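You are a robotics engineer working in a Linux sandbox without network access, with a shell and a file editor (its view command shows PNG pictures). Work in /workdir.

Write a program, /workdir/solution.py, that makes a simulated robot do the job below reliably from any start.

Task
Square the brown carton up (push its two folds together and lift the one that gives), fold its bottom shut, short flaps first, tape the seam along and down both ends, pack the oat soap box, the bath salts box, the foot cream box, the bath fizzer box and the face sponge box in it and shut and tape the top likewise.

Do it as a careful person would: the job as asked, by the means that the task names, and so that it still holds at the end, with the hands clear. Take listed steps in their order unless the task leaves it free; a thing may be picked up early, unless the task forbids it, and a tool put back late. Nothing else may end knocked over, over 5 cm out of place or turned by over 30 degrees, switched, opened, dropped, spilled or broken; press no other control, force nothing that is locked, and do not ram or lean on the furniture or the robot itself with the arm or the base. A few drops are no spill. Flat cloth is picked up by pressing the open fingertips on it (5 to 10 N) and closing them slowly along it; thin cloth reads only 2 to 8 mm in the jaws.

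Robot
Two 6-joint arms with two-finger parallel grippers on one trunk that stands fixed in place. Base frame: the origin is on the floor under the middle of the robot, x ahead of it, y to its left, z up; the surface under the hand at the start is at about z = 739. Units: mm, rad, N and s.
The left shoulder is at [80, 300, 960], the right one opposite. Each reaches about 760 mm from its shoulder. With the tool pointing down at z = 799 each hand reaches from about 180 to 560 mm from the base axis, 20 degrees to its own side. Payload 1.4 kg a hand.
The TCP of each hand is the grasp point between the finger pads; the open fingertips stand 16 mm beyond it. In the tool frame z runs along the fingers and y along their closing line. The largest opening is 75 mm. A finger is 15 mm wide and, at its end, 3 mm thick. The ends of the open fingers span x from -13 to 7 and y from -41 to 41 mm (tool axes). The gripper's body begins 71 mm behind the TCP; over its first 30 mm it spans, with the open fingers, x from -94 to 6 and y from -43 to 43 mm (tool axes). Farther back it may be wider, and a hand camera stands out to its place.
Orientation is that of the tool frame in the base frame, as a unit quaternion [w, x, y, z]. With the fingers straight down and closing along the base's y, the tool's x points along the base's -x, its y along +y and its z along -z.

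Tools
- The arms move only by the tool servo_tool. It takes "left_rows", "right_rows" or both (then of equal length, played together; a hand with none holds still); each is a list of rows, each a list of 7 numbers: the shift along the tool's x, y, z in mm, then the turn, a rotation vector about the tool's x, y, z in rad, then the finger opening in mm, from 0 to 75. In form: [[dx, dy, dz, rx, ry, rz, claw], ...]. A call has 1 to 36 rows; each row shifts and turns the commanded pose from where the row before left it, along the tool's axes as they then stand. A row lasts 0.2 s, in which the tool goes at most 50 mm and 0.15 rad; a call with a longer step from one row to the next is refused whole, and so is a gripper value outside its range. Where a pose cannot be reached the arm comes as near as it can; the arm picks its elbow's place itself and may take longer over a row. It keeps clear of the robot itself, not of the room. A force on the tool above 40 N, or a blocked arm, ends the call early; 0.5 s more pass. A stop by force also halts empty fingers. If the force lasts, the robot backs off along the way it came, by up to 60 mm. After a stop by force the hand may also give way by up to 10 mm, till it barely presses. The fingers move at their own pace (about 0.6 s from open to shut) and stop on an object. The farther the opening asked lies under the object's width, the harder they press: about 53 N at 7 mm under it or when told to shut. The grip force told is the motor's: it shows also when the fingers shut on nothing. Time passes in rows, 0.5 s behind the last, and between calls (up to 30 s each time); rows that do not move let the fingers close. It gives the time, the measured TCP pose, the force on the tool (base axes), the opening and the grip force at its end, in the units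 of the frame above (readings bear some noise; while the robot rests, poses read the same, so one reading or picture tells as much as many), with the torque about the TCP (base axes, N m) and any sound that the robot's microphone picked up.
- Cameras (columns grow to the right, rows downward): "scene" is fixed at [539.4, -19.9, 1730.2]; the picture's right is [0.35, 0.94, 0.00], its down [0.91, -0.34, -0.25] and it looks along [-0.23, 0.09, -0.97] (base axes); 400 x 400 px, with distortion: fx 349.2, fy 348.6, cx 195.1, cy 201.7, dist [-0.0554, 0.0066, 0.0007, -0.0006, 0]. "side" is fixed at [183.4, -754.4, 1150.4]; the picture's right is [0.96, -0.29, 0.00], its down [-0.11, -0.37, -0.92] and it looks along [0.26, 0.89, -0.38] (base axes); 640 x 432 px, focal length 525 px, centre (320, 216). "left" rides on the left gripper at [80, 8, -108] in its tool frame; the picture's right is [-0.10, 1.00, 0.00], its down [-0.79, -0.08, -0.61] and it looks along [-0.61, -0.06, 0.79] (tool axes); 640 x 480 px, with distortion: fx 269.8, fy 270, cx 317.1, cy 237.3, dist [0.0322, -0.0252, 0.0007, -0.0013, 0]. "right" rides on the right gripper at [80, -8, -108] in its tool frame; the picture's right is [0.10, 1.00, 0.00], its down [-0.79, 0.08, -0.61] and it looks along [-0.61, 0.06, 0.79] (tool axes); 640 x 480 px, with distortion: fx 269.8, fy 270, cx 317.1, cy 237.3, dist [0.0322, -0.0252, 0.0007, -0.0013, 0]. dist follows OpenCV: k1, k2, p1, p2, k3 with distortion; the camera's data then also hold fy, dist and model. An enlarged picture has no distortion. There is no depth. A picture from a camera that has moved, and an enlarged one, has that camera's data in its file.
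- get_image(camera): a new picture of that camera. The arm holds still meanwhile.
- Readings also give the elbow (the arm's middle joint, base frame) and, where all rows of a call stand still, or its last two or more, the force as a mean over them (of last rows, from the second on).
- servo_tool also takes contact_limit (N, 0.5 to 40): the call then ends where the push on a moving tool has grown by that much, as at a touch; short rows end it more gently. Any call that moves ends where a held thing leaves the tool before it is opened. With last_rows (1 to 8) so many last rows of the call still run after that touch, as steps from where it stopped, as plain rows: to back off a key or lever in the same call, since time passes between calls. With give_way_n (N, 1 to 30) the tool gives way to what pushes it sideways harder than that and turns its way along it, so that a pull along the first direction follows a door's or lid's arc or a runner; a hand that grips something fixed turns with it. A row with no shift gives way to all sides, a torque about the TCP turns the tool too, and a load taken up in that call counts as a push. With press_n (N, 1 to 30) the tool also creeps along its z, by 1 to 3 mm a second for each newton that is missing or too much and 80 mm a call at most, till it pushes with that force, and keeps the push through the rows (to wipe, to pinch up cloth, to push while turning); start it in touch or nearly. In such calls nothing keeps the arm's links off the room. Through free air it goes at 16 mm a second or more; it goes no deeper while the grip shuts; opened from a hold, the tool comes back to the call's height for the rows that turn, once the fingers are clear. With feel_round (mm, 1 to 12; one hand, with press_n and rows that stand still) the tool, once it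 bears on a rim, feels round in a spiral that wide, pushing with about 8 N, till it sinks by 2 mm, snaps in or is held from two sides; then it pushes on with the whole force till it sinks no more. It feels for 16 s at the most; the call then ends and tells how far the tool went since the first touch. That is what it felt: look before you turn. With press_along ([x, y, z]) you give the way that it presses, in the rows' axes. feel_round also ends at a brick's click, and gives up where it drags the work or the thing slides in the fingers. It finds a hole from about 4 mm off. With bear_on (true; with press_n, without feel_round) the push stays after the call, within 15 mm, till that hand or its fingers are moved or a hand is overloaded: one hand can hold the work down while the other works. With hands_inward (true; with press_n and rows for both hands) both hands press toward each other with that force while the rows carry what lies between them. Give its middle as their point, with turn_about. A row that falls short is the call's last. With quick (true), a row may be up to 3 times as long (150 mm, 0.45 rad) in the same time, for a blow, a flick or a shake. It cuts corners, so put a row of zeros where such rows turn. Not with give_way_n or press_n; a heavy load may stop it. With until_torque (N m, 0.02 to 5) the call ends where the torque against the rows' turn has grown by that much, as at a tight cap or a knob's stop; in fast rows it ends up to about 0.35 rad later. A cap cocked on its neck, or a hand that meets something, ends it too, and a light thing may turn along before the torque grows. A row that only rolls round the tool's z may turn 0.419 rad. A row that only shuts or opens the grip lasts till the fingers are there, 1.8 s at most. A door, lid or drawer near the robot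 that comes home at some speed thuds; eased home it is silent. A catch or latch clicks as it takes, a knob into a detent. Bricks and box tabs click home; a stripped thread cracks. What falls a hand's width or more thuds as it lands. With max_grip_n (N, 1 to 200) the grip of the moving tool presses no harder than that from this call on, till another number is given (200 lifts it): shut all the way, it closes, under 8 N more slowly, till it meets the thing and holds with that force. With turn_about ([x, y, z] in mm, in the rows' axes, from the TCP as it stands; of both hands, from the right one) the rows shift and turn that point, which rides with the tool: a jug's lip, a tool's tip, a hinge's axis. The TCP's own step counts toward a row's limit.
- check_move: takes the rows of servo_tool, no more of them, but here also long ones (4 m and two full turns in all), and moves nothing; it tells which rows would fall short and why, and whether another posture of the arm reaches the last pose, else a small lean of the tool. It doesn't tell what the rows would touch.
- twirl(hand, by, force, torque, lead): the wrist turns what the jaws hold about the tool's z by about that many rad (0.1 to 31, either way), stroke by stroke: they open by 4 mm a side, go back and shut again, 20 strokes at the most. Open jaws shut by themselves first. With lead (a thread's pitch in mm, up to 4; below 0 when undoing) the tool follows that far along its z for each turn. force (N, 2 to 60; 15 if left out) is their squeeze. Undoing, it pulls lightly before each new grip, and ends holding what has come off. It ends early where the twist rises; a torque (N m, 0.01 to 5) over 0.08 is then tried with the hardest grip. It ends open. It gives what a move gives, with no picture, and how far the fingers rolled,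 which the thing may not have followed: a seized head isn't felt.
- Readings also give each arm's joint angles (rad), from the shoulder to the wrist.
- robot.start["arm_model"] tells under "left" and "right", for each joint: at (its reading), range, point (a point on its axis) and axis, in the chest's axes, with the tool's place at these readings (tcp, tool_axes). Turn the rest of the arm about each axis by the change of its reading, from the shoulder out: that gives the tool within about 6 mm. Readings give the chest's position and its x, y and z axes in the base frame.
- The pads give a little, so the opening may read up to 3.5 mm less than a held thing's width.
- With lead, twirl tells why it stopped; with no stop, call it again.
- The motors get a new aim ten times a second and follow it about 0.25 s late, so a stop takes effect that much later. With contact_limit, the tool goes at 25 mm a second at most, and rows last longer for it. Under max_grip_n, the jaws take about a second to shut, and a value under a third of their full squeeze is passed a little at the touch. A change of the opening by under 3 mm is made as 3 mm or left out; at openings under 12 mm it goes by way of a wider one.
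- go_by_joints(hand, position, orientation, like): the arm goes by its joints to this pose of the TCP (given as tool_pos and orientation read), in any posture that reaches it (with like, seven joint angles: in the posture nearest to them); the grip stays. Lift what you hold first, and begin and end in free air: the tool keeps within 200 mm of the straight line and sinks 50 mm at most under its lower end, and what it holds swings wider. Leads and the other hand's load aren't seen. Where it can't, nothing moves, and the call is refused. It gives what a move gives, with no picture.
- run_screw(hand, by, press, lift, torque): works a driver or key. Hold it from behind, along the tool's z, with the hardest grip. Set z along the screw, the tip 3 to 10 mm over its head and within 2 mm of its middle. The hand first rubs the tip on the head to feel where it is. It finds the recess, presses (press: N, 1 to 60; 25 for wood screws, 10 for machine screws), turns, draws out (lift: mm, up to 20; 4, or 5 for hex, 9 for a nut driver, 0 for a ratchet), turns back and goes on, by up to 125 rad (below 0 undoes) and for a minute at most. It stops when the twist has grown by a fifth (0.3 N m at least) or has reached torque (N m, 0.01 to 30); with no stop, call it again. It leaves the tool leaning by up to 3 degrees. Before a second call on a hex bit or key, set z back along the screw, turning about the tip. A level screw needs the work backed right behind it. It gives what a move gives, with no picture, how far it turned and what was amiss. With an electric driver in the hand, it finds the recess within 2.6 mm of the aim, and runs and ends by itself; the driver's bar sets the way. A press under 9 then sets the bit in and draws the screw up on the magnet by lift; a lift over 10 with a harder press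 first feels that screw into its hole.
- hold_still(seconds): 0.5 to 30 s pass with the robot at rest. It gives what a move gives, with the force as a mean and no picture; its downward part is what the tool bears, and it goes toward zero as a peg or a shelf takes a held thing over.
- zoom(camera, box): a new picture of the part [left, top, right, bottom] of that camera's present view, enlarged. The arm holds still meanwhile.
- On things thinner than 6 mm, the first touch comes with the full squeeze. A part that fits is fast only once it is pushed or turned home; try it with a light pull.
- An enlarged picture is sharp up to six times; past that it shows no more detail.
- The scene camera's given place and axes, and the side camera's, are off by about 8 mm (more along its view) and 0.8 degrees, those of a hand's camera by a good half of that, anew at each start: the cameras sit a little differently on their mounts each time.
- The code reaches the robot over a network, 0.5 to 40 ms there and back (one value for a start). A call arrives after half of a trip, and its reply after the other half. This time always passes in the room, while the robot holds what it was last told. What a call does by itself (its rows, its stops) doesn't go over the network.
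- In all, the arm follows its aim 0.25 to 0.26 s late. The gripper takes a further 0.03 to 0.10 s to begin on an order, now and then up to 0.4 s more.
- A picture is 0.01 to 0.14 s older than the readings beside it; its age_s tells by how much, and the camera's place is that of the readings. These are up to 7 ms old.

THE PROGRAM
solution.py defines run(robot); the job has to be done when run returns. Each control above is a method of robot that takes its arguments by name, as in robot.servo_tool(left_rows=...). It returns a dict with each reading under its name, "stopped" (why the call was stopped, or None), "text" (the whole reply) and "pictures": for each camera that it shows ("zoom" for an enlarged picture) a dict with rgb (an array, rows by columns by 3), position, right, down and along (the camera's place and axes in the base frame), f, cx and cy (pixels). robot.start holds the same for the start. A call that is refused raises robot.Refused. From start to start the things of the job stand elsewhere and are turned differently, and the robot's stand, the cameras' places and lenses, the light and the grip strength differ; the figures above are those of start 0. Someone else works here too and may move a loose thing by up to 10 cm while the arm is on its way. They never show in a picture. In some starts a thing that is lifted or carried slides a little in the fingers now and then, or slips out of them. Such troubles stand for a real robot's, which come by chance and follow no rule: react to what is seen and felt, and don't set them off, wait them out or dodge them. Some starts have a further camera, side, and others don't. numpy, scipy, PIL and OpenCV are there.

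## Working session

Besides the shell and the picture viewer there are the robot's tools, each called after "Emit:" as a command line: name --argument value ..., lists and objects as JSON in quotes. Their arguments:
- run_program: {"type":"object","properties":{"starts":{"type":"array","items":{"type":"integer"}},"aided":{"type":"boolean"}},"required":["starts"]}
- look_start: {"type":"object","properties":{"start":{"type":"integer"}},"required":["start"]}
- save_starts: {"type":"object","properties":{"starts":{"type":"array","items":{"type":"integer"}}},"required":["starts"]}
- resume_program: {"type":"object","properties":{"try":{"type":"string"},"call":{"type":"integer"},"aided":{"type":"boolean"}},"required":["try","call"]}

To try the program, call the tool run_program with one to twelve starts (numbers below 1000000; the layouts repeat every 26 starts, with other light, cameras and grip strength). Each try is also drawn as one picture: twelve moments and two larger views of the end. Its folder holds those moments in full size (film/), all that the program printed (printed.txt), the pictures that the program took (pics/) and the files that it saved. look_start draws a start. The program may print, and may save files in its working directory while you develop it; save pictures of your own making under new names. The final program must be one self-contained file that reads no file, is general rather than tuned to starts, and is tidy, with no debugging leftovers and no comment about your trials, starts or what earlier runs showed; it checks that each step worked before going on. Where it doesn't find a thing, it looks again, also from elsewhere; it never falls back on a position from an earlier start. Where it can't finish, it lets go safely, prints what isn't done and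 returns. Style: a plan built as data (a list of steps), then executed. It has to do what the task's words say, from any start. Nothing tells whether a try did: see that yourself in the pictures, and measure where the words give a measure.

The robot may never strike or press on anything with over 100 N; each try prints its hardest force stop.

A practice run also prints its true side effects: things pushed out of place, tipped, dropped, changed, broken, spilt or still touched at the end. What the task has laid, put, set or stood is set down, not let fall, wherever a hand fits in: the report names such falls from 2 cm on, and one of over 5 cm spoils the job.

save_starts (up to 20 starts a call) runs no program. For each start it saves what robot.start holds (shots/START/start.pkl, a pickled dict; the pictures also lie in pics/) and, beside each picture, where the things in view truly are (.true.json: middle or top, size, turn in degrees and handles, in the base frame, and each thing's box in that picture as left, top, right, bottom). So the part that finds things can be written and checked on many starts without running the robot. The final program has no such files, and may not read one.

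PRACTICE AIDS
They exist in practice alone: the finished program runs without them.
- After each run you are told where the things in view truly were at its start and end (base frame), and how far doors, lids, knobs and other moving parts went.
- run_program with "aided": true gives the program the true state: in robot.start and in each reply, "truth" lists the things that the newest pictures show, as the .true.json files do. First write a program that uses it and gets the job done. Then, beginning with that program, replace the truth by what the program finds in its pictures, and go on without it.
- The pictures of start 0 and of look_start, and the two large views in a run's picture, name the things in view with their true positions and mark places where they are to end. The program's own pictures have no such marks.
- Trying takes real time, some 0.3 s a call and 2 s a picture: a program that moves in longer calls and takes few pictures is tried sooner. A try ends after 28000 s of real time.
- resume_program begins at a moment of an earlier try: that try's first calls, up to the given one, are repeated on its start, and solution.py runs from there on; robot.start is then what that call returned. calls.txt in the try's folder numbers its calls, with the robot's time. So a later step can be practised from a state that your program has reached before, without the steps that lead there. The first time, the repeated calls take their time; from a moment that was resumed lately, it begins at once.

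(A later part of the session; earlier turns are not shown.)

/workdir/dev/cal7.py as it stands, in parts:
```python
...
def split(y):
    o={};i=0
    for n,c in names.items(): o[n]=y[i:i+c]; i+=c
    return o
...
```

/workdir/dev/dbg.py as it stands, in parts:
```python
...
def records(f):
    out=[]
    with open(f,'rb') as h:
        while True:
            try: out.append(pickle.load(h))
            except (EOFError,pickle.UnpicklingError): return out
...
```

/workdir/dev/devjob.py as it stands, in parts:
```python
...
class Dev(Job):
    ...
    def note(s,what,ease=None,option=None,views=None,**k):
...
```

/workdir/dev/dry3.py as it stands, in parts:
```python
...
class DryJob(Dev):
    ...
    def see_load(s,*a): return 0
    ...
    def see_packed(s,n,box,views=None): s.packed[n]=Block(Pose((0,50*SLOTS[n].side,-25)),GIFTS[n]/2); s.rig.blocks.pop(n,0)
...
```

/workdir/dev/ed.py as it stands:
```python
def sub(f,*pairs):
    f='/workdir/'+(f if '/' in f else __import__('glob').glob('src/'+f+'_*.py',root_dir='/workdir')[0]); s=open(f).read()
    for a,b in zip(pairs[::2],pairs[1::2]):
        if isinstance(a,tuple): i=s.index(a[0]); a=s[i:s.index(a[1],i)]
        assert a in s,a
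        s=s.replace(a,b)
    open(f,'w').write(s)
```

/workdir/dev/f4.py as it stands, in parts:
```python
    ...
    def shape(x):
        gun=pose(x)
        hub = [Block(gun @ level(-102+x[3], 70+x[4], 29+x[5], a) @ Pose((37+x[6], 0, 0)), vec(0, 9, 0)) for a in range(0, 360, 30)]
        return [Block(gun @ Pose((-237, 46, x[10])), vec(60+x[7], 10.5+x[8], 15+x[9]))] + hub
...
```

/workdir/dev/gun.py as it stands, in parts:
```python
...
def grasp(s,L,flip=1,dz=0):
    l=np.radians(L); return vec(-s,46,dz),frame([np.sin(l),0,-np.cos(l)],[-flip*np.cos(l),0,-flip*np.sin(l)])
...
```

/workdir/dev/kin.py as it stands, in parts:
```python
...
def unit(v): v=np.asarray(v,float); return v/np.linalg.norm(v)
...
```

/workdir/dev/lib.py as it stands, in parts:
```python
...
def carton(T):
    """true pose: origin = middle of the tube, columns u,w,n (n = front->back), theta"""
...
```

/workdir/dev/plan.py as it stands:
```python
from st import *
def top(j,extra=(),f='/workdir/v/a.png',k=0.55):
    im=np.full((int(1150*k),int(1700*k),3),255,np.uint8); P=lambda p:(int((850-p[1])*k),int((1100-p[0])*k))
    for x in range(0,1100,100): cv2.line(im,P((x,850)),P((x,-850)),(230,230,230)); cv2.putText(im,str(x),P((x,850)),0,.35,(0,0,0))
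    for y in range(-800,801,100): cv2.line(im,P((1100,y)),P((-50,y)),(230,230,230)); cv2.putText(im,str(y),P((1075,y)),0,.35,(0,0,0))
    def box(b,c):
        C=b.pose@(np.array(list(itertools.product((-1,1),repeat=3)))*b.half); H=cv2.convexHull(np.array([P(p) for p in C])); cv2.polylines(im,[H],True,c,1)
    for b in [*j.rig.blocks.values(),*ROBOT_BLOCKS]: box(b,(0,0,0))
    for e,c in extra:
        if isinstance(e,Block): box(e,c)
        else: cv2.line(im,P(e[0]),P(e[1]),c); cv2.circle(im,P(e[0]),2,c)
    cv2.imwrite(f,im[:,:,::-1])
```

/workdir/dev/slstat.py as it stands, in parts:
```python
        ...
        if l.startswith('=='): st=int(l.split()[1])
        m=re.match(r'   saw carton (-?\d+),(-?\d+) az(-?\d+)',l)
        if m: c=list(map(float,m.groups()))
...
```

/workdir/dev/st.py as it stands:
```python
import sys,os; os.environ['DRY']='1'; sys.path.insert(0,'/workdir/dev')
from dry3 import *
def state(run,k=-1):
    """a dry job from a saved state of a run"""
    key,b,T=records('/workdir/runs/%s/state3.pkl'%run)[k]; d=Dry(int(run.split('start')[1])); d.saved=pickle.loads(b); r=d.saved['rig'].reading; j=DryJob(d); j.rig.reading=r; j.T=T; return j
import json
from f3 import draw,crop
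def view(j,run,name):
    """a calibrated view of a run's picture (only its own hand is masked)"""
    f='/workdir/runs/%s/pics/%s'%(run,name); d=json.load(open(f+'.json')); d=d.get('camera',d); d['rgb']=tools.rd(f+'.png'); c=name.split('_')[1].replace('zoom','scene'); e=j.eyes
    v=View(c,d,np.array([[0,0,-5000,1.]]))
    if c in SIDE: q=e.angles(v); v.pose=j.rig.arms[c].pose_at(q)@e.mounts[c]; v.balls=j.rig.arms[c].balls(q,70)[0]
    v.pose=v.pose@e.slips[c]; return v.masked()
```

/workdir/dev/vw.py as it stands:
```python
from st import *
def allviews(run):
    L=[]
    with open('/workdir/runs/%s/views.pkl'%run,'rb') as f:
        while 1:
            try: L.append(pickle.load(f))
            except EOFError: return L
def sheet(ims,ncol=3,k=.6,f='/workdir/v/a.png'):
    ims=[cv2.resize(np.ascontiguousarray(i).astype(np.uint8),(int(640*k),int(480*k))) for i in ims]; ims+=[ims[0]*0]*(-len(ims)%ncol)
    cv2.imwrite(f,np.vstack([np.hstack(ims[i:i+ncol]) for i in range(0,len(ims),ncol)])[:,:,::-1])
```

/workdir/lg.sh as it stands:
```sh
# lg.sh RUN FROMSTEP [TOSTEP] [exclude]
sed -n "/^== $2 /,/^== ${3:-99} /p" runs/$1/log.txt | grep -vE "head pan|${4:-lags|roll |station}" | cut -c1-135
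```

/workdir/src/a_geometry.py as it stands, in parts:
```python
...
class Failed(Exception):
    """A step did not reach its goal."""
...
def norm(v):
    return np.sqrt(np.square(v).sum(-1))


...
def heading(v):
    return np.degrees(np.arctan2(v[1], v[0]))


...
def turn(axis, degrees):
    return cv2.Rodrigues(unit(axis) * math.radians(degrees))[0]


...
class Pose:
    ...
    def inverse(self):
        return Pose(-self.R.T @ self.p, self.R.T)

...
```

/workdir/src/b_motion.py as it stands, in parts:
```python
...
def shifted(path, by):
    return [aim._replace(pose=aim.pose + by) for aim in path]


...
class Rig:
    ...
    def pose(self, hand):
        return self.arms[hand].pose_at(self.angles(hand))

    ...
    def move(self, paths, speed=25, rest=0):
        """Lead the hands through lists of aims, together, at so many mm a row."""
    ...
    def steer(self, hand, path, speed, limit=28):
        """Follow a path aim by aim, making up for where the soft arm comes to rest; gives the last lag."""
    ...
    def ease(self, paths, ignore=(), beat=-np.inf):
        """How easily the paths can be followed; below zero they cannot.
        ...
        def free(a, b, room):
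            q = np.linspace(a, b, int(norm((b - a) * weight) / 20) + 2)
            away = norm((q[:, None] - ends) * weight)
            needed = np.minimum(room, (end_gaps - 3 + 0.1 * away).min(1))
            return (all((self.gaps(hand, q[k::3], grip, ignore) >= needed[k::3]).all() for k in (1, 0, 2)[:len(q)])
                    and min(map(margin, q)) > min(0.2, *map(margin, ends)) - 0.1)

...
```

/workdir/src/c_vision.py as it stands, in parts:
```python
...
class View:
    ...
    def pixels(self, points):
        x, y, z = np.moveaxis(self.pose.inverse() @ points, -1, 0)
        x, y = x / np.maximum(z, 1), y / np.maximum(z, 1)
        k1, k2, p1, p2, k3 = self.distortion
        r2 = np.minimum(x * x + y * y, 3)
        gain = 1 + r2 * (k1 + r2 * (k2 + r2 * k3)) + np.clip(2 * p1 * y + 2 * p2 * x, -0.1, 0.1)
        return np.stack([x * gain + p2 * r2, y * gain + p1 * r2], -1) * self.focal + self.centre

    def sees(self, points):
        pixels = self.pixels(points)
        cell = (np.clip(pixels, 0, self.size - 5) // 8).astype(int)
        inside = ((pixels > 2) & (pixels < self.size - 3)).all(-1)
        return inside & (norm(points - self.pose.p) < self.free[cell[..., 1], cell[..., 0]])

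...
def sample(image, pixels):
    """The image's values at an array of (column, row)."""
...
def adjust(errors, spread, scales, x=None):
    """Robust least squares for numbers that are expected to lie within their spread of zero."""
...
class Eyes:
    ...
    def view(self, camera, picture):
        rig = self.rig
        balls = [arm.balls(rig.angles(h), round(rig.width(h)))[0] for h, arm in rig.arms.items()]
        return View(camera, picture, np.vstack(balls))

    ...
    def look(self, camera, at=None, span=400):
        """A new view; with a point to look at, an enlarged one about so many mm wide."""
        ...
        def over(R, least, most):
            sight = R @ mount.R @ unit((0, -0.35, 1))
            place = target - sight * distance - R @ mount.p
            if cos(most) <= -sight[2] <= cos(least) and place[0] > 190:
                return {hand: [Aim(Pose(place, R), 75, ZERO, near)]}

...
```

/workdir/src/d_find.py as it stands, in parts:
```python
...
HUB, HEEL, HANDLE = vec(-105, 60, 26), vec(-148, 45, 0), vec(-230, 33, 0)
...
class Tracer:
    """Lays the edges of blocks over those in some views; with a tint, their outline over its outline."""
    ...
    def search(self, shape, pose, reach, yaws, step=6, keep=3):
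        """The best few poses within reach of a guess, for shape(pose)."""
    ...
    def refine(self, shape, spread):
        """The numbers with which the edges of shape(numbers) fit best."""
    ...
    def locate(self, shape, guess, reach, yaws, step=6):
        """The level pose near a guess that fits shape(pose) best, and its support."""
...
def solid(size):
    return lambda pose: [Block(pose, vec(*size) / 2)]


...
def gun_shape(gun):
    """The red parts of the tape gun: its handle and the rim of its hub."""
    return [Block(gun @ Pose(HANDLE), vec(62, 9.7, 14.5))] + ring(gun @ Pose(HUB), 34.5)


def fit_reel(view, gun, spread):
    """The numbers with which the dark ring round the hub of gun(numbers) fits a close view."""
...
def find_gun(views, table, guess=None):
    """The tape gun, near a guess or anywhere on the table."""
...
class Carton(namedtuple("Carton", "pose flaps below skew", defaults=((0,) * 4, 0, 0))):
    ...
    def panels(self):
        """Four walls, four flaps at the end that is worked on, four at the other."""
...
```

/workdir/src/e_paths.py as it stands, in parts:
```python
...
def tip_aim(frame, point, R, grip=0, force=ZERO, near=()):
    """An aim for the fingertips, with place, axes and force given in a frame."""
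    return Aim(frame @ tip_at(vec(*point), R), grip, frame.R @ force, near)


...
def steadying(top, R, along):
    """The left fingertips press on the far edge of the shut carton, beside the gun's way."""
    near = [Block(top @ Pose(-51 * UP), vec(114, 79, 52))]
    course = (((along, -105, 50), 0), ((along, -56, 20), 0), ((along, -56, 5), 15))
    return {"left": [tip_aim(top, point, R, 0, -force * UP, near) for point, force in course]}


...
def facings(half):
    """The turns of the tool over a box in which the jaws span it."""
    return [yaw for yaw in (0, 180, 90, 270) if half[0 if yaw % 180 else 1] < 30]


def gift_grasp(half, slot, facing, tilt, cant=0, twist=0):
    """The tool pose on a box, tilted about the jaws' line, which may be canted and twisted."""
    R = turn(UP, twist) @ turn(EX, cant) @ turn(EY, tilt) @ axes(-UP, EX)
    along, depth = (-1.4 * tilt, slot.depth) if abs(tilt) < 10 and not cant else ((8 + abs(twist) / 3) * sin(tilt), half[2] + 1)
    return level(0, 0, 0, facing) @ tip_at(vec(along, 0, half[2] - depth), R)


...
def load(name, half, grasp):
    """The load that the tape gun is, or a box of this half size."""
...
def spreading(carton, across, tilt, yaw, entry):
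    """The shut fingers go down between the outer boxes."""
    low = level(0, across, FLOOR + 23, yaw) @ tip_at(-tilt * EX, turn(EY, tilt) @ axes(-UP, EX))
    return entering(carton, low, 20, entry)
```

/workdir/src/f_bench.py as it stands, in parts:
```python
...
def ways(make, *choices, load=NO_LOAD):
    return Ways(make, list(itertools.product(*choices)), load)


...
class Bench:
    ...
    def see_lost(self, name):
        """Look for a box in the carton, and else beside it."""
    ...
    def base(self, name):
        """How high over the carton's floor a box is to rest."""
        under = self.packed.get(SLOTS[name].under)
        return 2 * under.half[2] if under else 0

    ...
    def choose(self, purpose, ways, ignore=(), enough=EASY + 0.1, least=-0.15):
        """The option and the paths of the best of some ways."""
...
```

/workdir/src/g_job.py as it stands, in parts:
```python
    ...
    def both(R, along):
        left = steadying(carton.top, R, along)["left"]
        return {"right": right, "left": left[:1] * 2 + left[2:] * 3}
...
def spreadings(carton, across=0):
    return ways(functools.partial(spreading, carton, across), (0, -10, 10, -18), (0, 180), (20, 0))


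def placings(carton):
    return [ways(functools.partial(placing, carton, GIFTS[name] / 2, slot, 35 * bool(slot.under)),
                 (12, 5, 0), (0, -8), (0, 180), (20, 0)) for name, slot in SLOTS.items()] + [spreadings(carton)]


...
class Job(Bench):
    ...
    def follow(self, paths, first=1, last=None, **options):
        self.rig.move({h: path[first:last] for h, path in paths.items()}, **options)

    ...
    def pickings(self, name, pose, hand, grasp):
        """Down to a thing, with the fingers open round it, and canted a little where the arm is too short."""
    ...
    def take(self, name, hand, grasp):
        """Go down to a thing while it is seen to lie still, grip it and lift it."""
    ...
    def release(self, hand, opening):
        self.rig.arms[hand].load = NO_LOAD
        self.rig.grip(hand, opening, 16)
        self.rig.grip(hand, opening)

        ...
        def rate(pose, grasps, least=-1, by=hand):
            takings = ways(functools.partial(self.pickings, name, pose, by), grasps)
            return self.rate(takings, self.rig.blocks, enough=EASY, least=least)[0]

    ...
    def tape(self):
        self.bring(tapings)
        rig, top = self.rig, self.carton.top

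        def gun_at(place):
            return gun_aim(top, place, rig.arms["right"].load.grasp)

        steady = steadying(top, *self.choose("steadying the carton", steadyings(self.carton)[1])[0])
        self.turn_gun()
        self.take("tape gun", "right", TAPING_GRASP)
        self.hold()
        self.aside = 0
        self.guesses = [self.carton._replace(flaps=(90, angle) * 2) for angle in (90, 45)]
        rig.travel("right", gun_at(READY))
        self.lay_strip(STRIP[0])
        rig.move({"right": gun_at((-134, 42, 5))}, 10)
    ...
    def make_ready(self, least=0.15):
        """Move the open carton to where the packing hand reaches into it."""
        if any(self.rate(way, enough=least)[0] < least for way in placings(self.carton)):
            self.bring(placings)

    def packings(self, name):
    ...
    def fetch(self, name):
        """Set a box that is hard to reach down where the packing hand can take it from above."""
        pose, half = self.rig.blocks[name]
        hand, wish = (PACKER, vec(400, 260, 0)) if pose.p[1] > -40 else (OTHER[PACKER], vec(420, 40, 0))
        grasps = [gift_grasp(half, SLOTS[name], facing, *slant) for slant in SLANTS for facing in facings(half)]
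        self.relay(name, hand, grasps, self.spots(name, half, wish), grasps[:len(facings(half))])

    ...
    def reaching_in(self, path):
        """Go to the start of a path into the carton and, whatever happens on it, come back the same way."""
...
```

```bash
cd /workdir/dev && grep -n "_carton" *.py | head -8 | cut -c1-160; grep -n "def true_carton" -A14 dbg.py | cut -c1-200; grep -n "def snap" -A12 dbg.py | cut -c1-220
```

```text
ceval.py:9:    c,q=find_carton(Tracer(V),g,NEAR)
cset.py:9:        try: t=true_carton(T,1 if c.below else -1)
dbg.py:3:from lib import carton as _carton
dbg.py:52:def true_carton(T,end):
dbg.py:55:    c,R,th,o=_carton(T); z=R[:,1]*end; x=-R[:,0]; e='bottom' if end<0 else 'top'
dbg.py:63:        c,R,th,_=_carton(T); o.append('c%s az%d w%d th%.1f'%(np.round(c).astype(int),heading(-R[:,0]),np.degrees(np.arcsin(np.clip(R[2,1],-1,1))),th))
devjob.py:15:            c=true_carton(T,1 if f.below else -1); return o+' | err %s a%.1f sk%.1f f%s'%(I(P.p-c.pose.p),wrap(heading(P.R[:,0])-heading(c.pose.R[:
devjob.py:41:            try: c=true_carton(T,1).pose
52:def true_carton(T,end):
53-    """Carton from truth; end=-1: z toward the bottom end, +1: toward the top end"""
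54-    from d_find import Carton
55-    c,R,th,o=_carton(T); z=R[:,1]*end; x=-R[:,0]; e='bottom' if end<0 else 'top'
56-    names=['left','front','right','back'] if end<0 else ['left','back','right','front']
57-    return Carton(Pose(c,axes(z,x)),tuple(T.get('%s %s flap'%(n,e),{}).get('now',np.nan) for n in names),90*(end>0),(th-90)*end)
58-def st(rig,n='',hands=SIDE):
59-    if DRY: return
60-    T=rig.robot.T; o=[n]
61-    for h in hands: o.append('%s e%s F%s w%.0f'%(h[0].upper(),np.round(rig.pose(h)@rig.arms[h].load.contact-rig.arms[h].aim.pose@rig.arms[h].load.contact).astype(int),np.round(rig.force(h)).astype(
62-    try:
63-        c,R,th,_=_carton(T); o.append('c%s az%d w%d th%.1f'%(np.round(c).astype(int),heading(-R[:,0]),np.degrees(np.arcsin(np.clip(R[2,1],-1,1))),th))
64-    except Exception: pass
65-    o.append(' '.join('%s%d'%(''.join(x[0] for x in k.replace('back','kack').split()[:2]),round(T[k]['now'])) for k in sorted(T,key=lambda k:k.split()[::-1]) if 'flap' in k and abs(T[k]['now'])>1))
66-    print(*o,flush=True)
67:def snap(rig,n,hands=SIDE,at=None,span=450):
68-    T={}
69-    if at is not None and 'side' in rig.cams:
70-        v=View('side',rig.cams['side'],None); h=min(215,span/2*v.focal[0]/norm(at-v.pose.p)); u,w=np.clip(v.pixels(at),h,v.size-h)
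71-        rig.robot.zoom(camera='side',box=[int(u-h),int(w-h),int(u+h),int(w+h)]); T=rig.robot.T
72-    rig.robot.get_image(camera='scene'); st(rig,n,hands)
```

```bash
cd /workdir/dev && grep -n "^def carton" -A22 lib.py | cut -c1-200
```

```text
100:def carton(T):
101-    """true pose: origin = middle of the tube, columns u,w,n (n = front->back), theta"""
102-    th=90
103-    for k in ('left wall','right wall'):
104-        if k in T: th=T[k]['now']
105-    if 'back wall' in T: th=180-T['back wall']['now']
106-    t=np.radians(th); e=vec(np.cos(t),0,np.sin(t)); m=vec(-e[2],0,e[0]); A=vec(-110,0,2); B=vec(110,0,2); X=vec(1,0,0); Y=vec(0,1,0)
107-    W={'front':(vec(0,0,0),X,51),'back':(150*e+[0,0,4],-X,51),'left':(A+75*e+2*m,-e,47),'right':(B+75*e-2*m,e,47)}
108-    P=[];Q=[];V=[];U=[]
109-    for n,(c,ax,h) in W.items():
110-        k='brown carton' if n=='front' else n+' wall'
111-        if k in T:
112-            P.append(c);Q.append(T[k]['centre'])
113-            if 'axis' in T[k]: V.append(-Y);U.append(T[k]['axis'])
114-        for end,sg in (('bottom',-1),('top',1)):
115-            k=f'{n} {end} flap'
116-            if k in T: P.append(c+Y*h*sg);Q.append(T[k]['pivot']);V.append(-sg*ax);U.append(T[k]['axis'])
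117-    P=np.array(P);Q=np.array(Q); R=Rot.align_vectors(np.r_[Q-Q.mean(0),np.array(U)*100],np.r_[P-P.mean(0),np.array(V)*100])[0].as_matrix()
118-    o=Q.mean(0)-R@P.mean(0)
119-    return o+R@(75*e+[0,0,2]),R,th,o
120-def ortho(c,z,x0,x1,y0,y1,res=2):
121-    X,Y=np.meshgrid(np.arange(x1,x0,-res),np.arange(y1,y0,-res),indexing='ij'); uv=proj(c,np.stack([X,Y,X*0+z],-1)).astype(np.float32)
122-    return cv2.remap(c['rgb'],uv[...,0],uv[...,1],cv2.INTER_LINEAR)
```

```bash
cd /workdir && python3 - <<'E'
s=open('dev/lib.py').read()
s=s.replace("    o=Q.mean(0)-R@P.mean(0)\n    return o+R@(75*e","""    Y_=[T[k]['yaw'] for k in ('brown carton','inside') if k in T and 'yaw' in T[k]]
    if Y_ and R[2,1]>.95: R=Rot.from_rotvec([0,0,np.radians((Y_[0]-np.degrees(np.arctan2(R[1,0],R[0,0]))+90)%180-90)]).as_matrix()@R
    o=Q.mean(0)-R@P.mean(0)
    return o+R@(75*e""")
open('dev/lib.py','w').write(s)
import glob,re
for f in sorted(glob.glob('runs/116_*/log.txt')+glob.glob('runs/108_*/log.txt')):
    o=[];last=None;cut=False;st=''
    for l in open(f):
        if 'steadying the carton' in l: st=l.split()[-1].strip(')')
        if ' held ' in l: cut=True; e=''
        m=re.search(r'cut L e\[(.*?)\]',l)
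        if m: e='e'+','.join(m[1].split())
        m=re.search(r'saw carton (-?\d+),(-?\d+) az(-?\d+)',l)
        if m:
            now=list(map(int,m.groups()))
            if cut: o.append('%s:%d,%d/%d %s;'%(st,*[a-b for a,b in zip(now,last)],e))
            last=now; cut=False
    if o: print(f.split('/')[1][9:],*o,end=' | ')
E
echo; sh lg.sh 116_start106 6 7 'lags|tips|grip|saw tape|holding|^#[0-9]* L|held|station' | cut -c1-100 | head -34
```

```text
78 :-25,66/1 ; 98:5,2/4 e-4,4,-8; 98:-1,2/1 e-5,8,-8; | 79 :43,79/2 ; 50:-4,2/0 e-5,5,-5; 98:23,-30/1 ; 98:0,1/0 e-5,6,-8; | 80 :5,105/2 ; 98:-3,0/0 ; | 82 :30,91/2 ; 98:7,7/4 e1,3,-5; 98:-2,1/1 e-3,5,-6; | 83 :11,87/2 ; 50:0,3/2 e-2,7,-5; | 84 :32,92/-1 ; 50:0,-2/2 e0,4,-3; | 87 :44,70/1 ; 50:-2,2/1 e-3,4,-4; | 88 :0,102/-2 ; 98:1,3/3 e-2,6,-6; 98:-3,0/-1 e-9,12,-7; | 92 98:-10,-2/2 e2,-2,-5; | 97 :-17,96/3 ; 98:1,10/4 e-5,11,-7; | 104 :-7,82/10 ; 98:9,7/5 e-2,6,-4; 98:-1,0/1 e-4,4,-3; | 105 :47,86/2 ; 50:1,7/4 e-2,6,-4; 98:-1,0/0 e-7,10,-11; | 106 :12,96/2 ; 98:32,-29/3 ; 98:30,-33/2 ; 98:29,-32/1 ; 50:3,1/0 e-7,4,-6; | 107 :-14,89/-3 ; 50:0,-2/2 e-3,4,-5; | 108 :19,98/2 ; 50:0,3/3 e-3,6,-5; 98:-1,1/1 e-11,9,-10; | 109 98:6,10/5 e-4,9,-6; 98:17,-14/1 ; 98:23,-17/1 ; 98:24,-16/0 ; 98:19,-11/0 ; 98:1,-1/0 e-11,11,-17; | 110 :25,83/1 ; 98:7,9/4 e1,3,-2; 98:18,-28/0 ; 98:-3,-1/1 e-4,10,-7; | 111 :34,81/0 ; 50:0,3/3 e0,5,-4; 98:0,1/0 e0,4,-3; | 112 :16,93/-2 ; 98:5,9/4 e-2,6,-5; 98:-2,-1/0 e-4,9,-8; | 113 :42,73/-7 ; 98:3,7/3 e-4,7,-4; 98:-1,1/1 e-6,10,-10; | 121 :-34,86/5 ; 98:10,9/7 e2,6,-2; 98:1,0/0 ; 98:0,0/0 ; 98:-2,-1/0 e-8,8,-7; | 127 :-24,101/3 ; 50:4,4/3 e1,8,-7; 98:-1,0/0 e0,12,-6; | 
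== 6 tape the bottom seam (688 s, #257)
  steadying the carton 0.37 ([-0.5  0.5 -0.7] 98) 
  relay 0.21 (0.1 426,-665/-101 [ 0.5  0.  -0.9]) 
  load  (0 0 0 0) 
  load  (0 0 0 0) 
  load  (2.1 1 0 3.1) 
  load  (0.3 1 0 0.2) 
  roll  (-122,1,-49R -122,2,-40 -122,1,-23R -122,0,-7R -131,-2,0 -135,-3,2) 
  load  (-0.6 0.6 0 -0.2) 
  roll  (-102,0,13 -92,-1,13 -69,0,13R -47,1,13R -29,0,13R -9,-1,13R -3,-2,15 -4,0,27) 
  load  (0.5 0.7 0 0.2) 
  roll  (-17,2,12R -8,-1,12R 15,0,12R 34,2,12R 52,1,12R 70,1,12R 85,1,12R 103,1,12R 104,-3,20 104,-3
  load  (-0.1 0.9 0 -0.3) 
  roll  (86,28,-5R 84,12,-22 85,7,-33 84,8,-48 128,-20,-58 138,-8,-51) 
  load  (0.2 1.5 0 0.3) 
  >> heard: snap
  roll  (83,27,1 83,10,-22 83,8,-32 83,8,-48 117,-11,-60 145,-12,-56S) 
  load  (0 1.6 0 0.3) 
  roll  (84,26,-1 83,11,-22 84,7,-33 83,8,-48 128,-21,-58 139,-8,-52) 
tape the bottom seam along and down both ends: the tape does not stick
  load  (0.2 1.5 0 0) 
   saw carton 517,-113 az142 sk1.0 f90,90,90,90 q59,58 | err 2,0,1 a0.4 sk1.4 f90,90,90,90
  slide 0.28 (486,-73/138 [  0. -82. -22.] ((65 31 -33) (25 36 180))) 
   saw carton 486,-73 az138 sk1.7 f90,90,90,90 q59 | err 1,0,1 a-0.1 sk1.4 f90,90,90,90
  steadying the carton 0.36 ([-0.5  0.5 -0.7] 98) 
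  load  (2.9 0.7 0 4) 
  load  (0.1 1.6 0 -0.4) 
  roll  (-123,2,-47R -122,2,-41 -122,0,-23R -122,0,-8R -130,-2,-1 -135,-2,2) 
  load  (0.4 0.7 0 0.4) 
  roll  (-102,1,12 -90,1,12 -69,1,12R -48,0,12R -28,0,12R -11,0,12R -3,-5,20 -5,0,25) 
  load  (5.5 1.3 0 0.9) 
  roll  (-17,3,12 -8,-1,12 13,0,12R 35,0,12R 53,1,12R 69,1,12R 87,0,12R 102,0,12R 104,-4,18 104,-4,2
  load  (0.5 1.6 0 0) 
  roll  (84,23,-2 82,11,-23 82,7,-34 82,6,-47 127,-19,-60 139,-10,-51) 
```

```bash
cd /workdir && sed -n '/^def fit_reel/,/^def find_gift\|^def find_tray\|^def spot/p' src/d_find.py | head -75; sed -n '/    def refine/,/    def support\|    def locate\|    def search/p' src/d_find.py | head -40
```

```text
def fit_reel(view, gun, spread):
    """The numbers with which the dark ring round the hub of gun(numbers) fits a close view."""
    x, radius = np.zeros(len(spread)), 36.7
    spokes = np.arange(25, 49, 0.1)[:, None, None] * [turn(UP, a) @ EX for a in range(0, 360, 3)]

    def face(x):
        return gun(x) @ Pose(HUB - 1.2 * UP)

    for _ in range(2 if (face(x).inverse() @ view.pose.p)[2] > 40 else 0):
        points = face(x) @ spokes
        red = np.log(sample(np.float32(view.rgb[..., 0]), view.pixels(points)) + 6)
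        dark = ndimage.gaussian_filter1d(red, 7, 0, order=2) * ndimage.minimum_filter1d(view.sees(points), 30, 0)
        rays = (points[dark.argmax(0), range(dark.shape[1])] - view.pose.p)[dark.max(0) > 0.006]

        def errors(x):
            eye, way = face(x).inverse() @ view.pose.p, rays @ face(x).R
            return norm(eye - way * eye[2] / way[:, 2:]) - radius

        fit = adjust(errors, vec(*spread), (8, 4, 2, 1, 0.5, 0.3, 0.3), x)
        if (np.abs(errors(fit)) < 0.4).sum() > 20:
            x = fit
    return x


def find_table(views, z):
    """The least rectangle round all wood that is seen at a height."""
    points = ground((0, -1000), (1100, 900), z, 5)
    like, seen = consensus(views, "wood", points)
    labels, _ = ndimage.label(ndimage.binary_opening(like > 0.5, iterations=2))
    areas = np.bincount(labels[labels > 0], minlength=1)
    wood = points[areas[labels] > areas.max() / 8]
    if len(wood) < 4000:
        raise Failed("the table is not in sight")
    bare = points[(like < 0.3) & (seen > 0)]

    def bounds(yaw):
        R = turn(UP, yaw)
        low, high = np.percentile(wood @ R, (0.1, 99.9), axis=0)
        return Block(Pose(R @ (low + high) / 2 - 50 * UP, R), (high - low) / 2 + 50 * UP)

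    def misfit(block):
        return (np.abs(block.pose.inverse() @ bare) < block.half)[:, :2].all(1).sum()

    return min(map(bounds, range(-40, 50)), key=misfit)


def spot(views, tint, area, height, size, screens=()):
    def refine(self, shape, spread):
        """The numbers with which the edges of shape(numbers) fit best."""
        x = np.zeros(len(spread))
        for reach in (20, 12, 6, 4, 3) if self.tint else (8, 6, 4, 3):
            found = list(self.snap(shape(x), reach))

            def errors(x):
                middles = stretches(shape(x)).mean(1)
                return np.concatenate([[0]] + [((view.pixels(middles[chosen]) - at) * normal).sum(1)[clear > 0.25]
                                               for view, chosen, at, normal, clear in found])

            x = adjust(errors, vec(*spread), (reach, 0.7 * reach), x)
        return x

    def locate(self, shape, guess, reach, yaws, step=6):
    def refined(carton, tilt=0):
        def changed(x):
            pose = Pose(carton.pose.p + x[:3], Rotation.from_rotvec(np.radians(x[3:6])).as_matrix() @ carton.pose.R)
            return Carton(pose, tuple(carton.flaps + x[7:]), carton.below, carton.skew + x[6])
        return changed(tracer.refine(lambda x: changed(x).panels(), [8, 8, 2 * tilt, tilt, tilt, 5, 3] + 4 * [0 if carton.is_shut else 3]))

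    wide = reach > NEAR
    yaws = range(-(reach // 12) * 4, reach // 3 + 1, 4)
    if guess.is_flat:
        pose, support = tracer.locate(flat_shape, guess.flat, reach, yaws, 8)
        return lying(pose, 0), min(support + 0.03, tracer.support(flat_shape(pose), [1, 2]).mean() + 0.08)

    def searched(rough, *span):
```

```bash
cd /workdir && sed -n '/^def find_gun/,/^def find_[a-fh-z]/p' src/d_find.py | head -32; cd dev; cat > gset.py <<'E'
from vw import *
import glob
G=[];H=[]
for d in sorted(glob.glob('/workdir/runs/116_*')+glob.glob('/workdir/runs/108_*')):
    run=d.split('/')[-1]; L=allviews(run); prev=None
    for i,r in enumerate(L):
        T=r[2].get('red tape gun')
        if not T: continue
        if r[0]=='tape gun' and len(r[1])<=2 and i>2 and T['centre'][2]>700: G.append((run,i,r[1],T,r[5],r[6]))
        if r[0]=='load' and r[1][0].camera=='right' and norm(r[6]['right'].p-T['handles'][0])<70 and (prev=='tape gun' or run.endswith('121')): H.append((run,i,r[1],T,r[6]))
        prev=r[0]
pickle.dump((G,H),open('/tmp/gset.pkl','wb')); print(len(G),len(H))
E
python3 gset.py; ls -la /tmp/gset.pkl
```

```text
def find_gun(views, table, guess=None):
    """The tape gun, near a guess or anywhere on the table."""
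    if guess:
        rough, reach, yaws, least = guess @ Pose(HUB), 36, range(-15, 16, 3), 0.55
    else:
        place, amount = spot(views, "tape gun", table, 35 + HUB[2], 55)
        rough, reach, yaws, least = Pose(place), 12, range(-180, 180, 3), 0.33 if amount > 0.4 else 1
    hub, support = Tracer(views, "tape gun").locate(lambda hub: gun_shape(hub @ Pose(-HUB)), rough, reach, yaws)
    find_gun.support = support  # DEV
    return hub @ Pose(-HUB) if support > least else None


def find_tray(views, size, guess):
235 102
-rw-r--r-- 1 agent agent 351470754 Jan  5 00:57 /tmp/gset.pkl
```

```bash
cd /workdir/dev; cat > gtest.py <<'E'
from vw import *
G,H=pickle.load(open('/tmp/gset.pkl','rb'))
G=[g for g in G if len(g[2])==1][int(sys.argv[1])::4]
A=[]
for run,i,V,T,B,P in G:
    guess=B['handle'].pose@Pose(-HANDLE); guess=Pose(guess.p,turn(UP,heading(guess.R[:,0])))
    g=find_gun(V,B['table'],guess)
    if not g: continue
    tr=Tracer(V,'tape gun'); o=[]
    def placed(x): return g@Pose(x[:3]+HUB,turn(UP,x[3])@turn(EY,x[4]))@Pose(-HUB)
    true=vec(*T['handles'][0]); e=lambda q:(q@(-233,33,0)-true)@g.R
    o=[e(g)]
    for sp in ((6,6,3,3,1.5),):
        x=tr.refine(lambda x:gun_shape(placed(x)),sp); o.append(e(placed(x)))
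    A.append((run,i,np.array(o),x[4],(g.inverse()@V[0].pose.p)[0]))
pickle.dump(A,open('/tmp/gA%s.pkl'%sys.argv[1],'wb'))
E
(python3 gtest.py 1 & python3 gtest.py 3; wait); python3 - <<'E'
import pickle,numpy as np
A=pickle.load(open('/tmp/gA1.pkl','rb'))+pickle.load(open('/tmp/gA3.pkl','rb'))
for sel in (lambda a:a[4]>-220,lambda a:a[4]<=-220):
    E=np.array([a[2] for a in A if sel(a)]); print(len(E),'mean',E.mean(0).round(1).tolist(),'sd',E.std(0).round(1).tolist())
for a in sorted(A,key=lambda a:a[:2]):
    if np.abs(a[2]).max()>7: print(a[0][9:],a[1],a[2].round().astype(int).tolist(),round(a[3],1),round(a[4]))
E
```

```text
49 mean [[-1.6, -0.6, 2.0], [-1.6, -0.6, 3.2]] sd [[3.3, 2.8, 4.5], [3.2, 2.8, 4.6]]
41 mean [[5.5, 0.3, -0.3], [3.8, 0.3, 1.4]] sd [[6.4, 2.1, 3.7], [5.8, 1.9, 3.3]]
88 27 [[2, -3, -10], [2, -2, -9]] 0.2 -140
88 35 [[1, -4, -10], [0, -4, -9]] 0.2 -150
88 89 [[4, -5, -11], [3, -6, -11]] 0.1 -155
88 92 [[7, -2, -11], [4, -2, -7]] 1.1 -363
95 25 [[9, 2, 1], [6, 2, 4]] 1.3 -392
95 32 [[20, 4, -6], [17, 3, -4]] 0.7 -393
95 36 [[20, 2, -6], [19, 1, -4]] 1.0 -378
95 41 [[16, 4, -6], [13, 4, -4]] 0.6 -390
95 48 [[18, 4, -6], [15, 3, -3]] 0.9 -395
95 52 [[19, 2, -6], [16, 2, -4]] 0.7 -380
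95 57 [[16, 3, -6], [13, 3, -3]] 0.9 -393
97 28 [[10, -1, 0], [9, -1, 0]] -0.3 -358
97 32 [[13, -5, -6], [7, -4, -2]] 0.6 -365
111 100 [[2, 1, 6], [-2, 1, 8]] 0.2 -292
121 27 [[13, 4, 0], [11, 5, 4]] 1.8 -388
121 32 [[10, -8, -8], [10, -8, -6]] 0.3 -141
121 118 [[12, -11, -8], [11, -11, -7]] 0.0 -138
127 23 [[10, -2, 2], [8, -2, 4]] 0.7 -383
127 28 [[1, -4, -7], [1, -4, -6]] -0.0 -129
```

```bash
cd /workdir/dev; python3 - <<'E'
from ed import sub
sub('d',('def fit_reel(view','def find_table'),'''def fit_reel(view, gun, spread):
    """The numbers with which the dark ring round the hub of gun(numbers) fits a close view, or None.

    The first of them shifts the gun lengthwise.
    """
    radius, spokes = 36.7, np.arange(25, 49, 0.1)[:, None, None] * [turn(UP, a) @ EX for a in range(0, 360, 3)]

    def face(x):
        return gun(x) @ Pose(HUB - 1.2 * UP)

    def improved(x):
        points = face(x) @ spokes
        red = np.log(sample(np.float32(view.rgb[..., 0]), view.pixels(points)) + 6)
        dark = ndimage.gaussian_filter1d(red, 7, 0, order=2) * ndimage.minimum_filter1d(view.sees(points), 30, 0)
        rays = (points[dark.argmax(0), range(dark.shape[1])] - view.pose.p)[dark.max(0) > 0.006]

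        def errors(x):
            eye, way = face(x).inverse() @ view.pose.p, rays @ face(x).R
            return norm(eye - way * eye[2] / way[:, 2:]) - radius

        x = adjust(errors, vec(*spread), (8, 4, 2, 1, 0.5, 0.3, 0.3), x)
        return x, (np.abs(errors(x)) < 0.4).sum()

    fits = [improved(improved(shift * np.eye(len(spread))[0])[0]) for shift in (0, 15, -15)]
    x, count = max(fits, key=lambda fit: fit[1])
    fit_reel.counts = [fit[1] for fit in fits]  # DEV
    return x if count > 20 else None


''')
E
grep -n "^def find_table" ../src/d_find.py; cat > htest.py <<'E'
from vw import *
G,H=pickle.load(open('/tmp/gset.pkl','rb')); A=[]
for run,i,V,T,P in H:
    tool=P['right']; h=vec(*T['handles'][0]); c=vec(*T['centre'])
    if (c-h)@tool.R[:,0]<0 or c[2]>830: continue
    v=V[0]
    def held(x): return tool@Pose(x[:3],turn(EY,x[3]))@TAPING_GRASP.inverse()
    f=[fit_reel(v,held,s) for s in ((7,1.5,0,6),(7,1.5,5,2))]
    if f[0] is None or f[1] is None: print(run,i,'none',fit_reel.counts); continue
    u=unit((c-h)*(1,1,0)); sl=(c-h)[2]/norm((c-h)[:2]); roller=h[2]+sl*233
    r=[(held(x)@vec(-233,33,0))[2]-h[2] for x in f]+[(held(x)@vec(-140,45,0))[2]-c[2] for x in f]
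    A.append([*f[1],f[0][3],*r,np.degrees(sl),max(fit_reel.counts)])
    if abs(f[1][2])>5: print(run[9:],i,np.round(A[-1],1))
A=np.array(A); print(len(A),A.mean(0).round(1),A.std(0).round(1),A[:,-1].min(),sep='\n')
E
python3 htest.py
```

```text
237:def find_table(views, z):
87 30 [ 0.3  0.8 -5.4  1.4  5.2 -4.2  3.6  1.6  3.2  4.2 54. ]
97 35 [10.3  0.6 -5.6  0.6  6.3 -8.1  1.3  1.   1.1 -1.8 27. ]
111 28 [ 5.5  1.7 -5.9  1.5  6.2 -1.   7.9  2.8  4.1  3.6 40. ]
121 33 [  1.1   0.   -8.3   1.1   7.4 -12.    0.2   2.4   4.6  -2.4  50. ]
116_start121 119 none [np.int64(11), np.int64(9), np.int64(17)]
127 29 [ 6.3 -0.5 -5.7 -0.   4.3 -8.3  0.2  2.1  3.5 -1.8 50. ]
127 96 [ 5.7  0.5 -6.3 -0.1  4.7 -9.6 -0.2  2.4  4.  -2.4 50. ]
44
[ 3.8  0.5 -3.1  1.   3.4  0.6  5.2  2.   2.8  2.7 48.4]
[2.6 0.7 1.6 0.4 1.3 4.1 2.6 1.3 1.3 2.1 5.8]
27.0
```

```bash
cd /workdir/dev; cat > htest2.py <<'E'
from vw import *
G,H=pickle.load(open('/tmp/gset.pkl','rb'))
H=[h for h in H if (vec(*h[3]['centre'])-h[3]['handles'][0])@h[4]['right'].R[:,0]>0]; pickle.dump(H,open('/tmp/hset.pkl','wb'))
ims=[]
for run,i,V,T,P in H:
    if run.endswith('121') and i in(119,120,122):
        tool=P['right']; v=V[0]
        for x0 in ((0,0,0,0),(10,0,-12,0),(10,0,-22,0)):
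            def held(x): return tool@Pose(x[:3]+x0[:3],turn(EY,x[3]))@TAPING_GRASP.inverse()
            x=fit_reel(v,held,(7,1.5,5,2)); print(i,x0,None if x is None else (x+x0).round(1),[int(c) for c in fit_reel.counts])
E
python3 htest2.py; grep -n "^def adjust" -A14 ../src/*.py | cut -d- -f3-
```

```text
119 (0, 0, 0, 0) None [11, 9, 17]
119 (10, 0, -12, 0) [ 10.4   0.1 -23.7   2.1] [38, 40, 38]
119 (10, 0, -22, 0) [ 10.1   0.2 -25.5   0.7] [36, 38, 38]
120 (0, 0, 0, 0) [  8.1  -1.7 -13.6   1.9] [15, 16, 26]
120 (10, 0, -12, 0) [ 10.4  -0.4 -23.2   2.1] [37, 42, 38]
120 (10, 0, -22, 0) [ 10.1  -0.2 -25.4   0.6] [36, 36, 37]
122 (0, 0, 0, 0) [  8.7  -1.3 -14.6   2. ] [16, 16, 29]
122 (10, 0, -12, 0) [ 10.6  -0.2 -23.3   2.2] [36, 40, 38]
122 (10, 0, -22, 0) [ 10.3  -0.  -25.4   0.8] [36, 36, 37]
../src/c_vision.py:105:def adjust(errors, spread, scales, x=None):
    """Robust least squares for numbers that are expected to lie within their spread of zero."""
    x = np.zeros(len(spread)) if x is None else x
    steps = np.diag(spread)[spread > 0]
    for scale in scales:
        e = errors(x)
        slopes = np.array([errors(x + 0.001 * step) - e for step in steps]) / 0.001
        weighted = slopes / (1 + (e / scale) ** 2) ** 2 / scale ** 2
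        x = x - np.linalg.solve(weighted @ slopes.T + np.eye(len(steps)),
                                weighted @ e + x[spread > 0] / spread[spread > 0]) @ steps
    return x


def nudge(numbers):
    return Pose(numbers[:3], cv2.Rodrigues(numbers[3:])[0])
```

```bash
cd /workdir/dev; python3 - <<'E'
from ed import sub
sub('d','''fits a close view, or None.

    The first of them shifts the gun lengthwise.
    """''','''fits a close view, or None."""''',
'''    fits = [improved(improved(shift * np.eye(len(spread))[0])[0]) for shift in (0, 15, -15)]
''','''    if (face(0 * spread).inverse() @ view.pose.p)[2] < 40:
        return None
    fits = [improved(improved(spread * start)[0]) for start in (0, (1.5, 0, -2, 0), (-1.5, 0, 0, 0))]
''','x = adjust(errors, vec(*spread), (8, 4, 2, 1, 0.5, 0.3, 0.3), x)','x = adjust(errors, spread, (8, 4, 2, 1, 0.5, 0.3, 0.3), x)')
sub('f',('    def see_load(','    def see_carton'),'''    def see_load(self, hand, is_resting=False):
        """Measure how a load has shifted and swung in the fingers; tells whether it is seen to sit well."""
        arm, tool = self.rig.arms[hand], self.rig.pose(hand)
        name, view = arm.load.names[0], self.eyes.look(hand)
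        view.free[:] = np.inf
        half, pivot = self.rig.blocks[name].half, arm.load.centre * (is_resting and name in GIFTS)

        def held(x):
            return tool @ Pose(pivot + x[:3], turn(EY, x[3])) @ Pose(-pivot) @ arm.load.grasp.inverse()

        if name in GIFTS:
            x = Tracer([view], name).refine(lambda x: [Block(held(x), half)], (7, 1, 2, 6 - 4 * is_resting))
        else:
            x = fit_reel(view, held, vec(7, 1.5, 7 * is_resting, 6 - 2 * is_resting))
        self.note("load", option="unseen" if x is None else tuple(x.round(1)), views=[view])  # DEV
        if x is None:
            return False
        arm.load = load(name, half, held(x * (1, 0, 1, 1)).inverse() @ tool)
        return norm(x[:3]) < (14 if name in GIFTS else 30)

''')
sub('g','''                or self.see_load(hand, *(grasp.inverse().p, 2) * (name in GIFTS)) > 14):
''','''                or not self.see_load(hand, True) and (name in GIFTS or grasp is TAPING_GRASP)):
''',"ways(both, INWARD, (50, 98), load=GUN)","ways(both, (50, 70, 88), INWARD, load=GUN)","def both(R, along):","def both(along, R):",
'steadying(carton.top, R, along)','steadying(carton.top, along, R)','left[:1] * 2 + left[2:] * 3','left[:1] * 2 + left[-1:] * 3',
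'''        self.follow(steady, speed=10, rest=1)
''','''        lag = rig.steer("left", steady["left"][1:], 10)
        self.note("steady", option=lag @ top.R)  # DEV
''')
sub('e','def steadying(top, R, along):','def steadying(top, along, R):',
('    course = (((along, -105, 50), 0)','\n\nGUN_BALLS'),'''    course = ((-105, 50, 0), (-56, 22, 0), (-56, 9, 0), (-56, 3, 2), (-56, 3, 5), (-56, 3, 10), (-56, 3, 15))
    return {"left": [tip_aim(top, (along, y, z), R, 0, -force * UP, near * (not force)) for y, z, force in course]}
''',
'''    course = ((1, 100, 75, 0), (1, 66, 75, 0), (1, 45, 75, 3), (0.5, 25, 65, 8), (0, 4, 50, 17))
''','''    is_up = min(carton.flaps[1::2]) < 70
    course = ((1, 100, 75, 0), (1, 66, 75, 0), (1, 45, 75, 3 * is_up), (0.5, 25, 65, 8 * is_up), (0, 4, 50, 17))
''')
sub('b','''            trim = np.clip(trim + 0.7 * lag, -10, 10)
''','''            push = aim.force / max(norm(aim.force), 1)
            trim = np.clip(trim + 0.7 * (lag - push * (lag @ push)), -12, 12)
''')
E
cat > htest.py <<'E'
from vw import *
H=pickle.load(open('/tmp/hset.pkl','rb')); A=[]
for run,i,V,T,P in H:
    tool=P['right']; h=vec(*T['handles'][0]); c=vec(*T['centre'])
    if c[2]>830: continue
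    def held(x): return tool@Pose(x[:3],turn(EY,x[3]))@TAPING_GRASP.inverse()
    x=fit_reel(V[0],held,vec(7,1.5,7,4))
    if x is None: print(run,i,'none'); continue
    A.append([*x,np.degrees((c-h)[2]/norm((c-h)[:2])),(held(x)@vec(-233,33,0))[2]-h[2],max(fit_reel.counts)])
A=np.array(A); print(len(A),A.mean(0).round(1),A.std(0).round(1),A[:,-1].min(),(A[:,3]-A[:,4]).round(),sep='\n')
E
python3 htest.py
```

```text
45
[ 4.1  0.5 -2.7  1.7  2.6  4.  48. ]
[2.7 0.7 3.4 1.1 2.2 1.9 5.9]
26.0
[-2. -2. -2. -3. -2. -2. -1. -2. -2. -2. -2.  2.  2. -2.  3. -1. -2. -2. -2. -2. -2. -1. -2. -1. -2. -1. -2. -2. -1. -1. -1. -1. -1. -1. -0. -1. -2. -1. -2. -1. -0.  3.
  7.  1.  1.]
```

```bash
cd /workdir/dev; python3 - <<'E'
from ed import sub
sub('g',('    def pack(self, name):','    # ------------------------------------------------------------ carrying'),'''    def lower(self, path, slack):
        """Follow a path down into the carton, a little to either side if something is in the way."""
        self.rig.steer(PACKER, path[:-2], 14)
        for across in (0, 6, -6):
            down = shifted(path[-2:], across * self.carton.pose.R[:, 1])
            lag = self.rig.steer(PACKER, [down[0], *down], 14)
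            self.note("low", option=lag)  # DEV
            if lag[2] > -slack:
                return
        raise Failed("something is in the way in the carton")

    def pack(self, name):
        rig, hand = self.rig, PACKER
        self.make_ready(-0.05)
        if self.rate(self.packings(name), rig.blocks, enough=0.05)[0] < 0.05:
            self.fetch(name)
        (_, tilt, facing, *_), paths = self.choose("packing the " + name, self.packings(name), rig.blocks, 0.12)
        over, _, *path = paths[hand]
        grasp = gift_grasp(rig.blocks[name].half, SLOTS[name], facing, tilt)
        self.take(name, hand, grasp)
        with self.reaching_in(path):
            self.see_load(hand)
            self.lower(shifted(path, path[-1].pose.R @ (grasp.inverse().p - rig.arms[hand].load.centre)), 9)
            self.release(hand, over.grip - 13)
            rig.move({hand: [Aim(aim.pose) for aim in path[-2:0:-1]]}, 14)
            self.see_packed(name, np.abs(turn(UP, facing) @ rig.blocks[name].half), [self.eyes.look(hand)])
            self.note("placed", inside=1)  # DEV

    def gap(self):
        """Where the free strip along the middle of the carton's floor begins and ends."""
        faces = {SLOTS[name].side: pose.p[1] - SLOTS[name].side * half[np.abs(pose.R[1]).argmax()]
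                 for name, (pose, half) in self.packed.items()}
        return faces[-1], faces.get(1, 24)

    def spread(self):
        """Open the fingers in the middle of the carton, which slides the boxes to the walls."""
        rig, hand = self.rig, PACKER
        self.make_ready(-0.05)
        option, paths = self.choose("the gap in the carton", spreadings(self.carton), enough=0.15)
        path = paths[hand]
        with self.reaching_in(path):
            for pushes in range(4):
                rig.move({hand: path[1]}, 14, rest=1)
                views = [self.eyes.look(hand)]
                for name, (pose, half) in self.packed.items():
                    self.see_packed(name, half[np.abs(pose.R).argmax(1)], views)
                self.note("spread", inside=1, option=self.gap())  # DEV
                if np.ptp(self.gap()) > 42 and pushes:
                    return
                across = np.mean(self.gap())
                self.lower(spreading(self.carton, across, *option)[hand][2:], 5.5)
                rig.move({hand: [Aim(path[-1].pose + (1 - t) * across * self.carton.pose.R[:, 1], 39 * t)
                                 for t in (0.35, 0.55, 0.75, 0.88, 1)]}, rest=3)
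                rig.move({hand: [Aim(aim.pose, 20) for aim in path[:1:-1]]}, 14)
            raise Failed("the gap between the boxes is too narrow")

''','def spreadings(carton, across=0):','def spreadings(carton):','functools.partial(spreading, carton, across)','functools.partial(spreading, carton, -1)',
'''                    self.see_lost(name)
''','''                    self.see_lost(name)
                    if self.packed and name not in self.packed and not SLOTS[name].under:
                        self.spread()
''')
sub('f',('    def see_packed(','    def see_lost'),'''    def see_packed(self, name, half, views):
        """Note where a box lies in the carton's frame, if its edges show near where it should."""
        frame, tracer = self.carton.pose, Tracer(views, None, self.carton.panels()[:8])
        due = frame @ Pose((0, 36 * SLOTS[name].side, FLOOR + self.base(name) + half[2]))
        pose, support = tracer.locate(solid(2 * half), due, 20, range(-12, 13, 4), 4)
        self.note(name, views=views, found=pose, option=support)  # DEV
        if support < 0.45:
            raise Failed("the %s does not show in the carton" % name)
        self.packed[name] = Block(frame.inverse() @ pose, half)
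        self.rig.blocks.pop(name, None)

''')
E
cat > t107.py <<'E'
from plan import *
R=records('/workdir/runs/116_start107/state3.pkl'); print(len(R))
j=state('116_start107',9); name='bath salts box'; pose,half=j.rig.blocks[name]; print(pose.p,heading(pose.R[:,0]))
print('pack',j.rate(j.packings(name),j.rig.blocks)[:2],[round(j.rate(w)[0],2) for w in placings(j.carton)])
o=[]
for sl in SLANTS:
  for f in facings(half):
    g=gift_grasp(half,SLOTS[name],f,*sl); o.append((round(j.rig.ease(j.pickings(name,pose,'left',g),(*j.rig.blocks,'other arm')),2),sl,f))
print(sorted(o)[::-1][:6],o[:2])
for k in (1,8): print({n[:9]:b.pose.p[:2].round().tolist() for n,b in state('116_start107',k).rig.blocks.items() if n in GIFTS or 'gift' in n})
top(j)
E
python3 t107.py; sh ../lg.sh ../runs/116_start107 7 8 2>/dev/null; cd ..; sh lg.sh 116_start107 7 8 'lags|saw' | tail -8
```

```text
10
[626.3 252.3 775.6] 89.51870753951462
pack (-0.016043081973396815, (12, 0, 180, 180, 20)) [0.07, 0.05, 0.07, 0.07, 0.05, 0.02]
[(0.24, (-15, -10, -24), 0), (0.23, (30, 10, -24), 180), (np.float64(0.21), (15, 20, 0), 180), (np.float64(0.21), (15, 20, -12), 180), (np.float64(0.21), (15, 20, -24), 180), (np.float64(0.21), (0, 20, 12), 180)] [(-0.02, (0, 0, 0), 0), (-0.02, (0, 0, 0), 180)]
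{'gift tray': [580.0, 172.0], 'oat soap ': [537.0, 257.0], 'bath salt': [626.0, 252.0], 'foot crea': [579.0, 158.0], 'bath fizz': [530.0, 79.0], 'face spon': [619.0, 77.0]}
{'gift tray': [580.0, 172.0], 'oat soap ': [537.0, 257.0], 'bath salt': [626.0, 252.0], 'foot crea': [579.0, 158.0], 'bath fizz': [530.0, 79.0], 'face spon': [619.0, 77.0]}
  slide 0.30 (491,-127/93 [117.   0.  10.] ((25 36 0) (65 25 230))) 
  station 0.25 (491 -127 94.5 0) 
  turning the carton over 0.47 (65 36 0) 
  turning the carton over 0.26 (65 25 230) 
  station -0.15 (448 -72.2 74 290) 
  standing the carton up 0.38 (right -60 -1) 
#468 hangs R e[5 1 7] F[2 1 0] w2 c[458 -72 828] az74 w86 th89.9 fb90 rb90 ft-2
== 8 bring it within reach (1157 s, #480)
```

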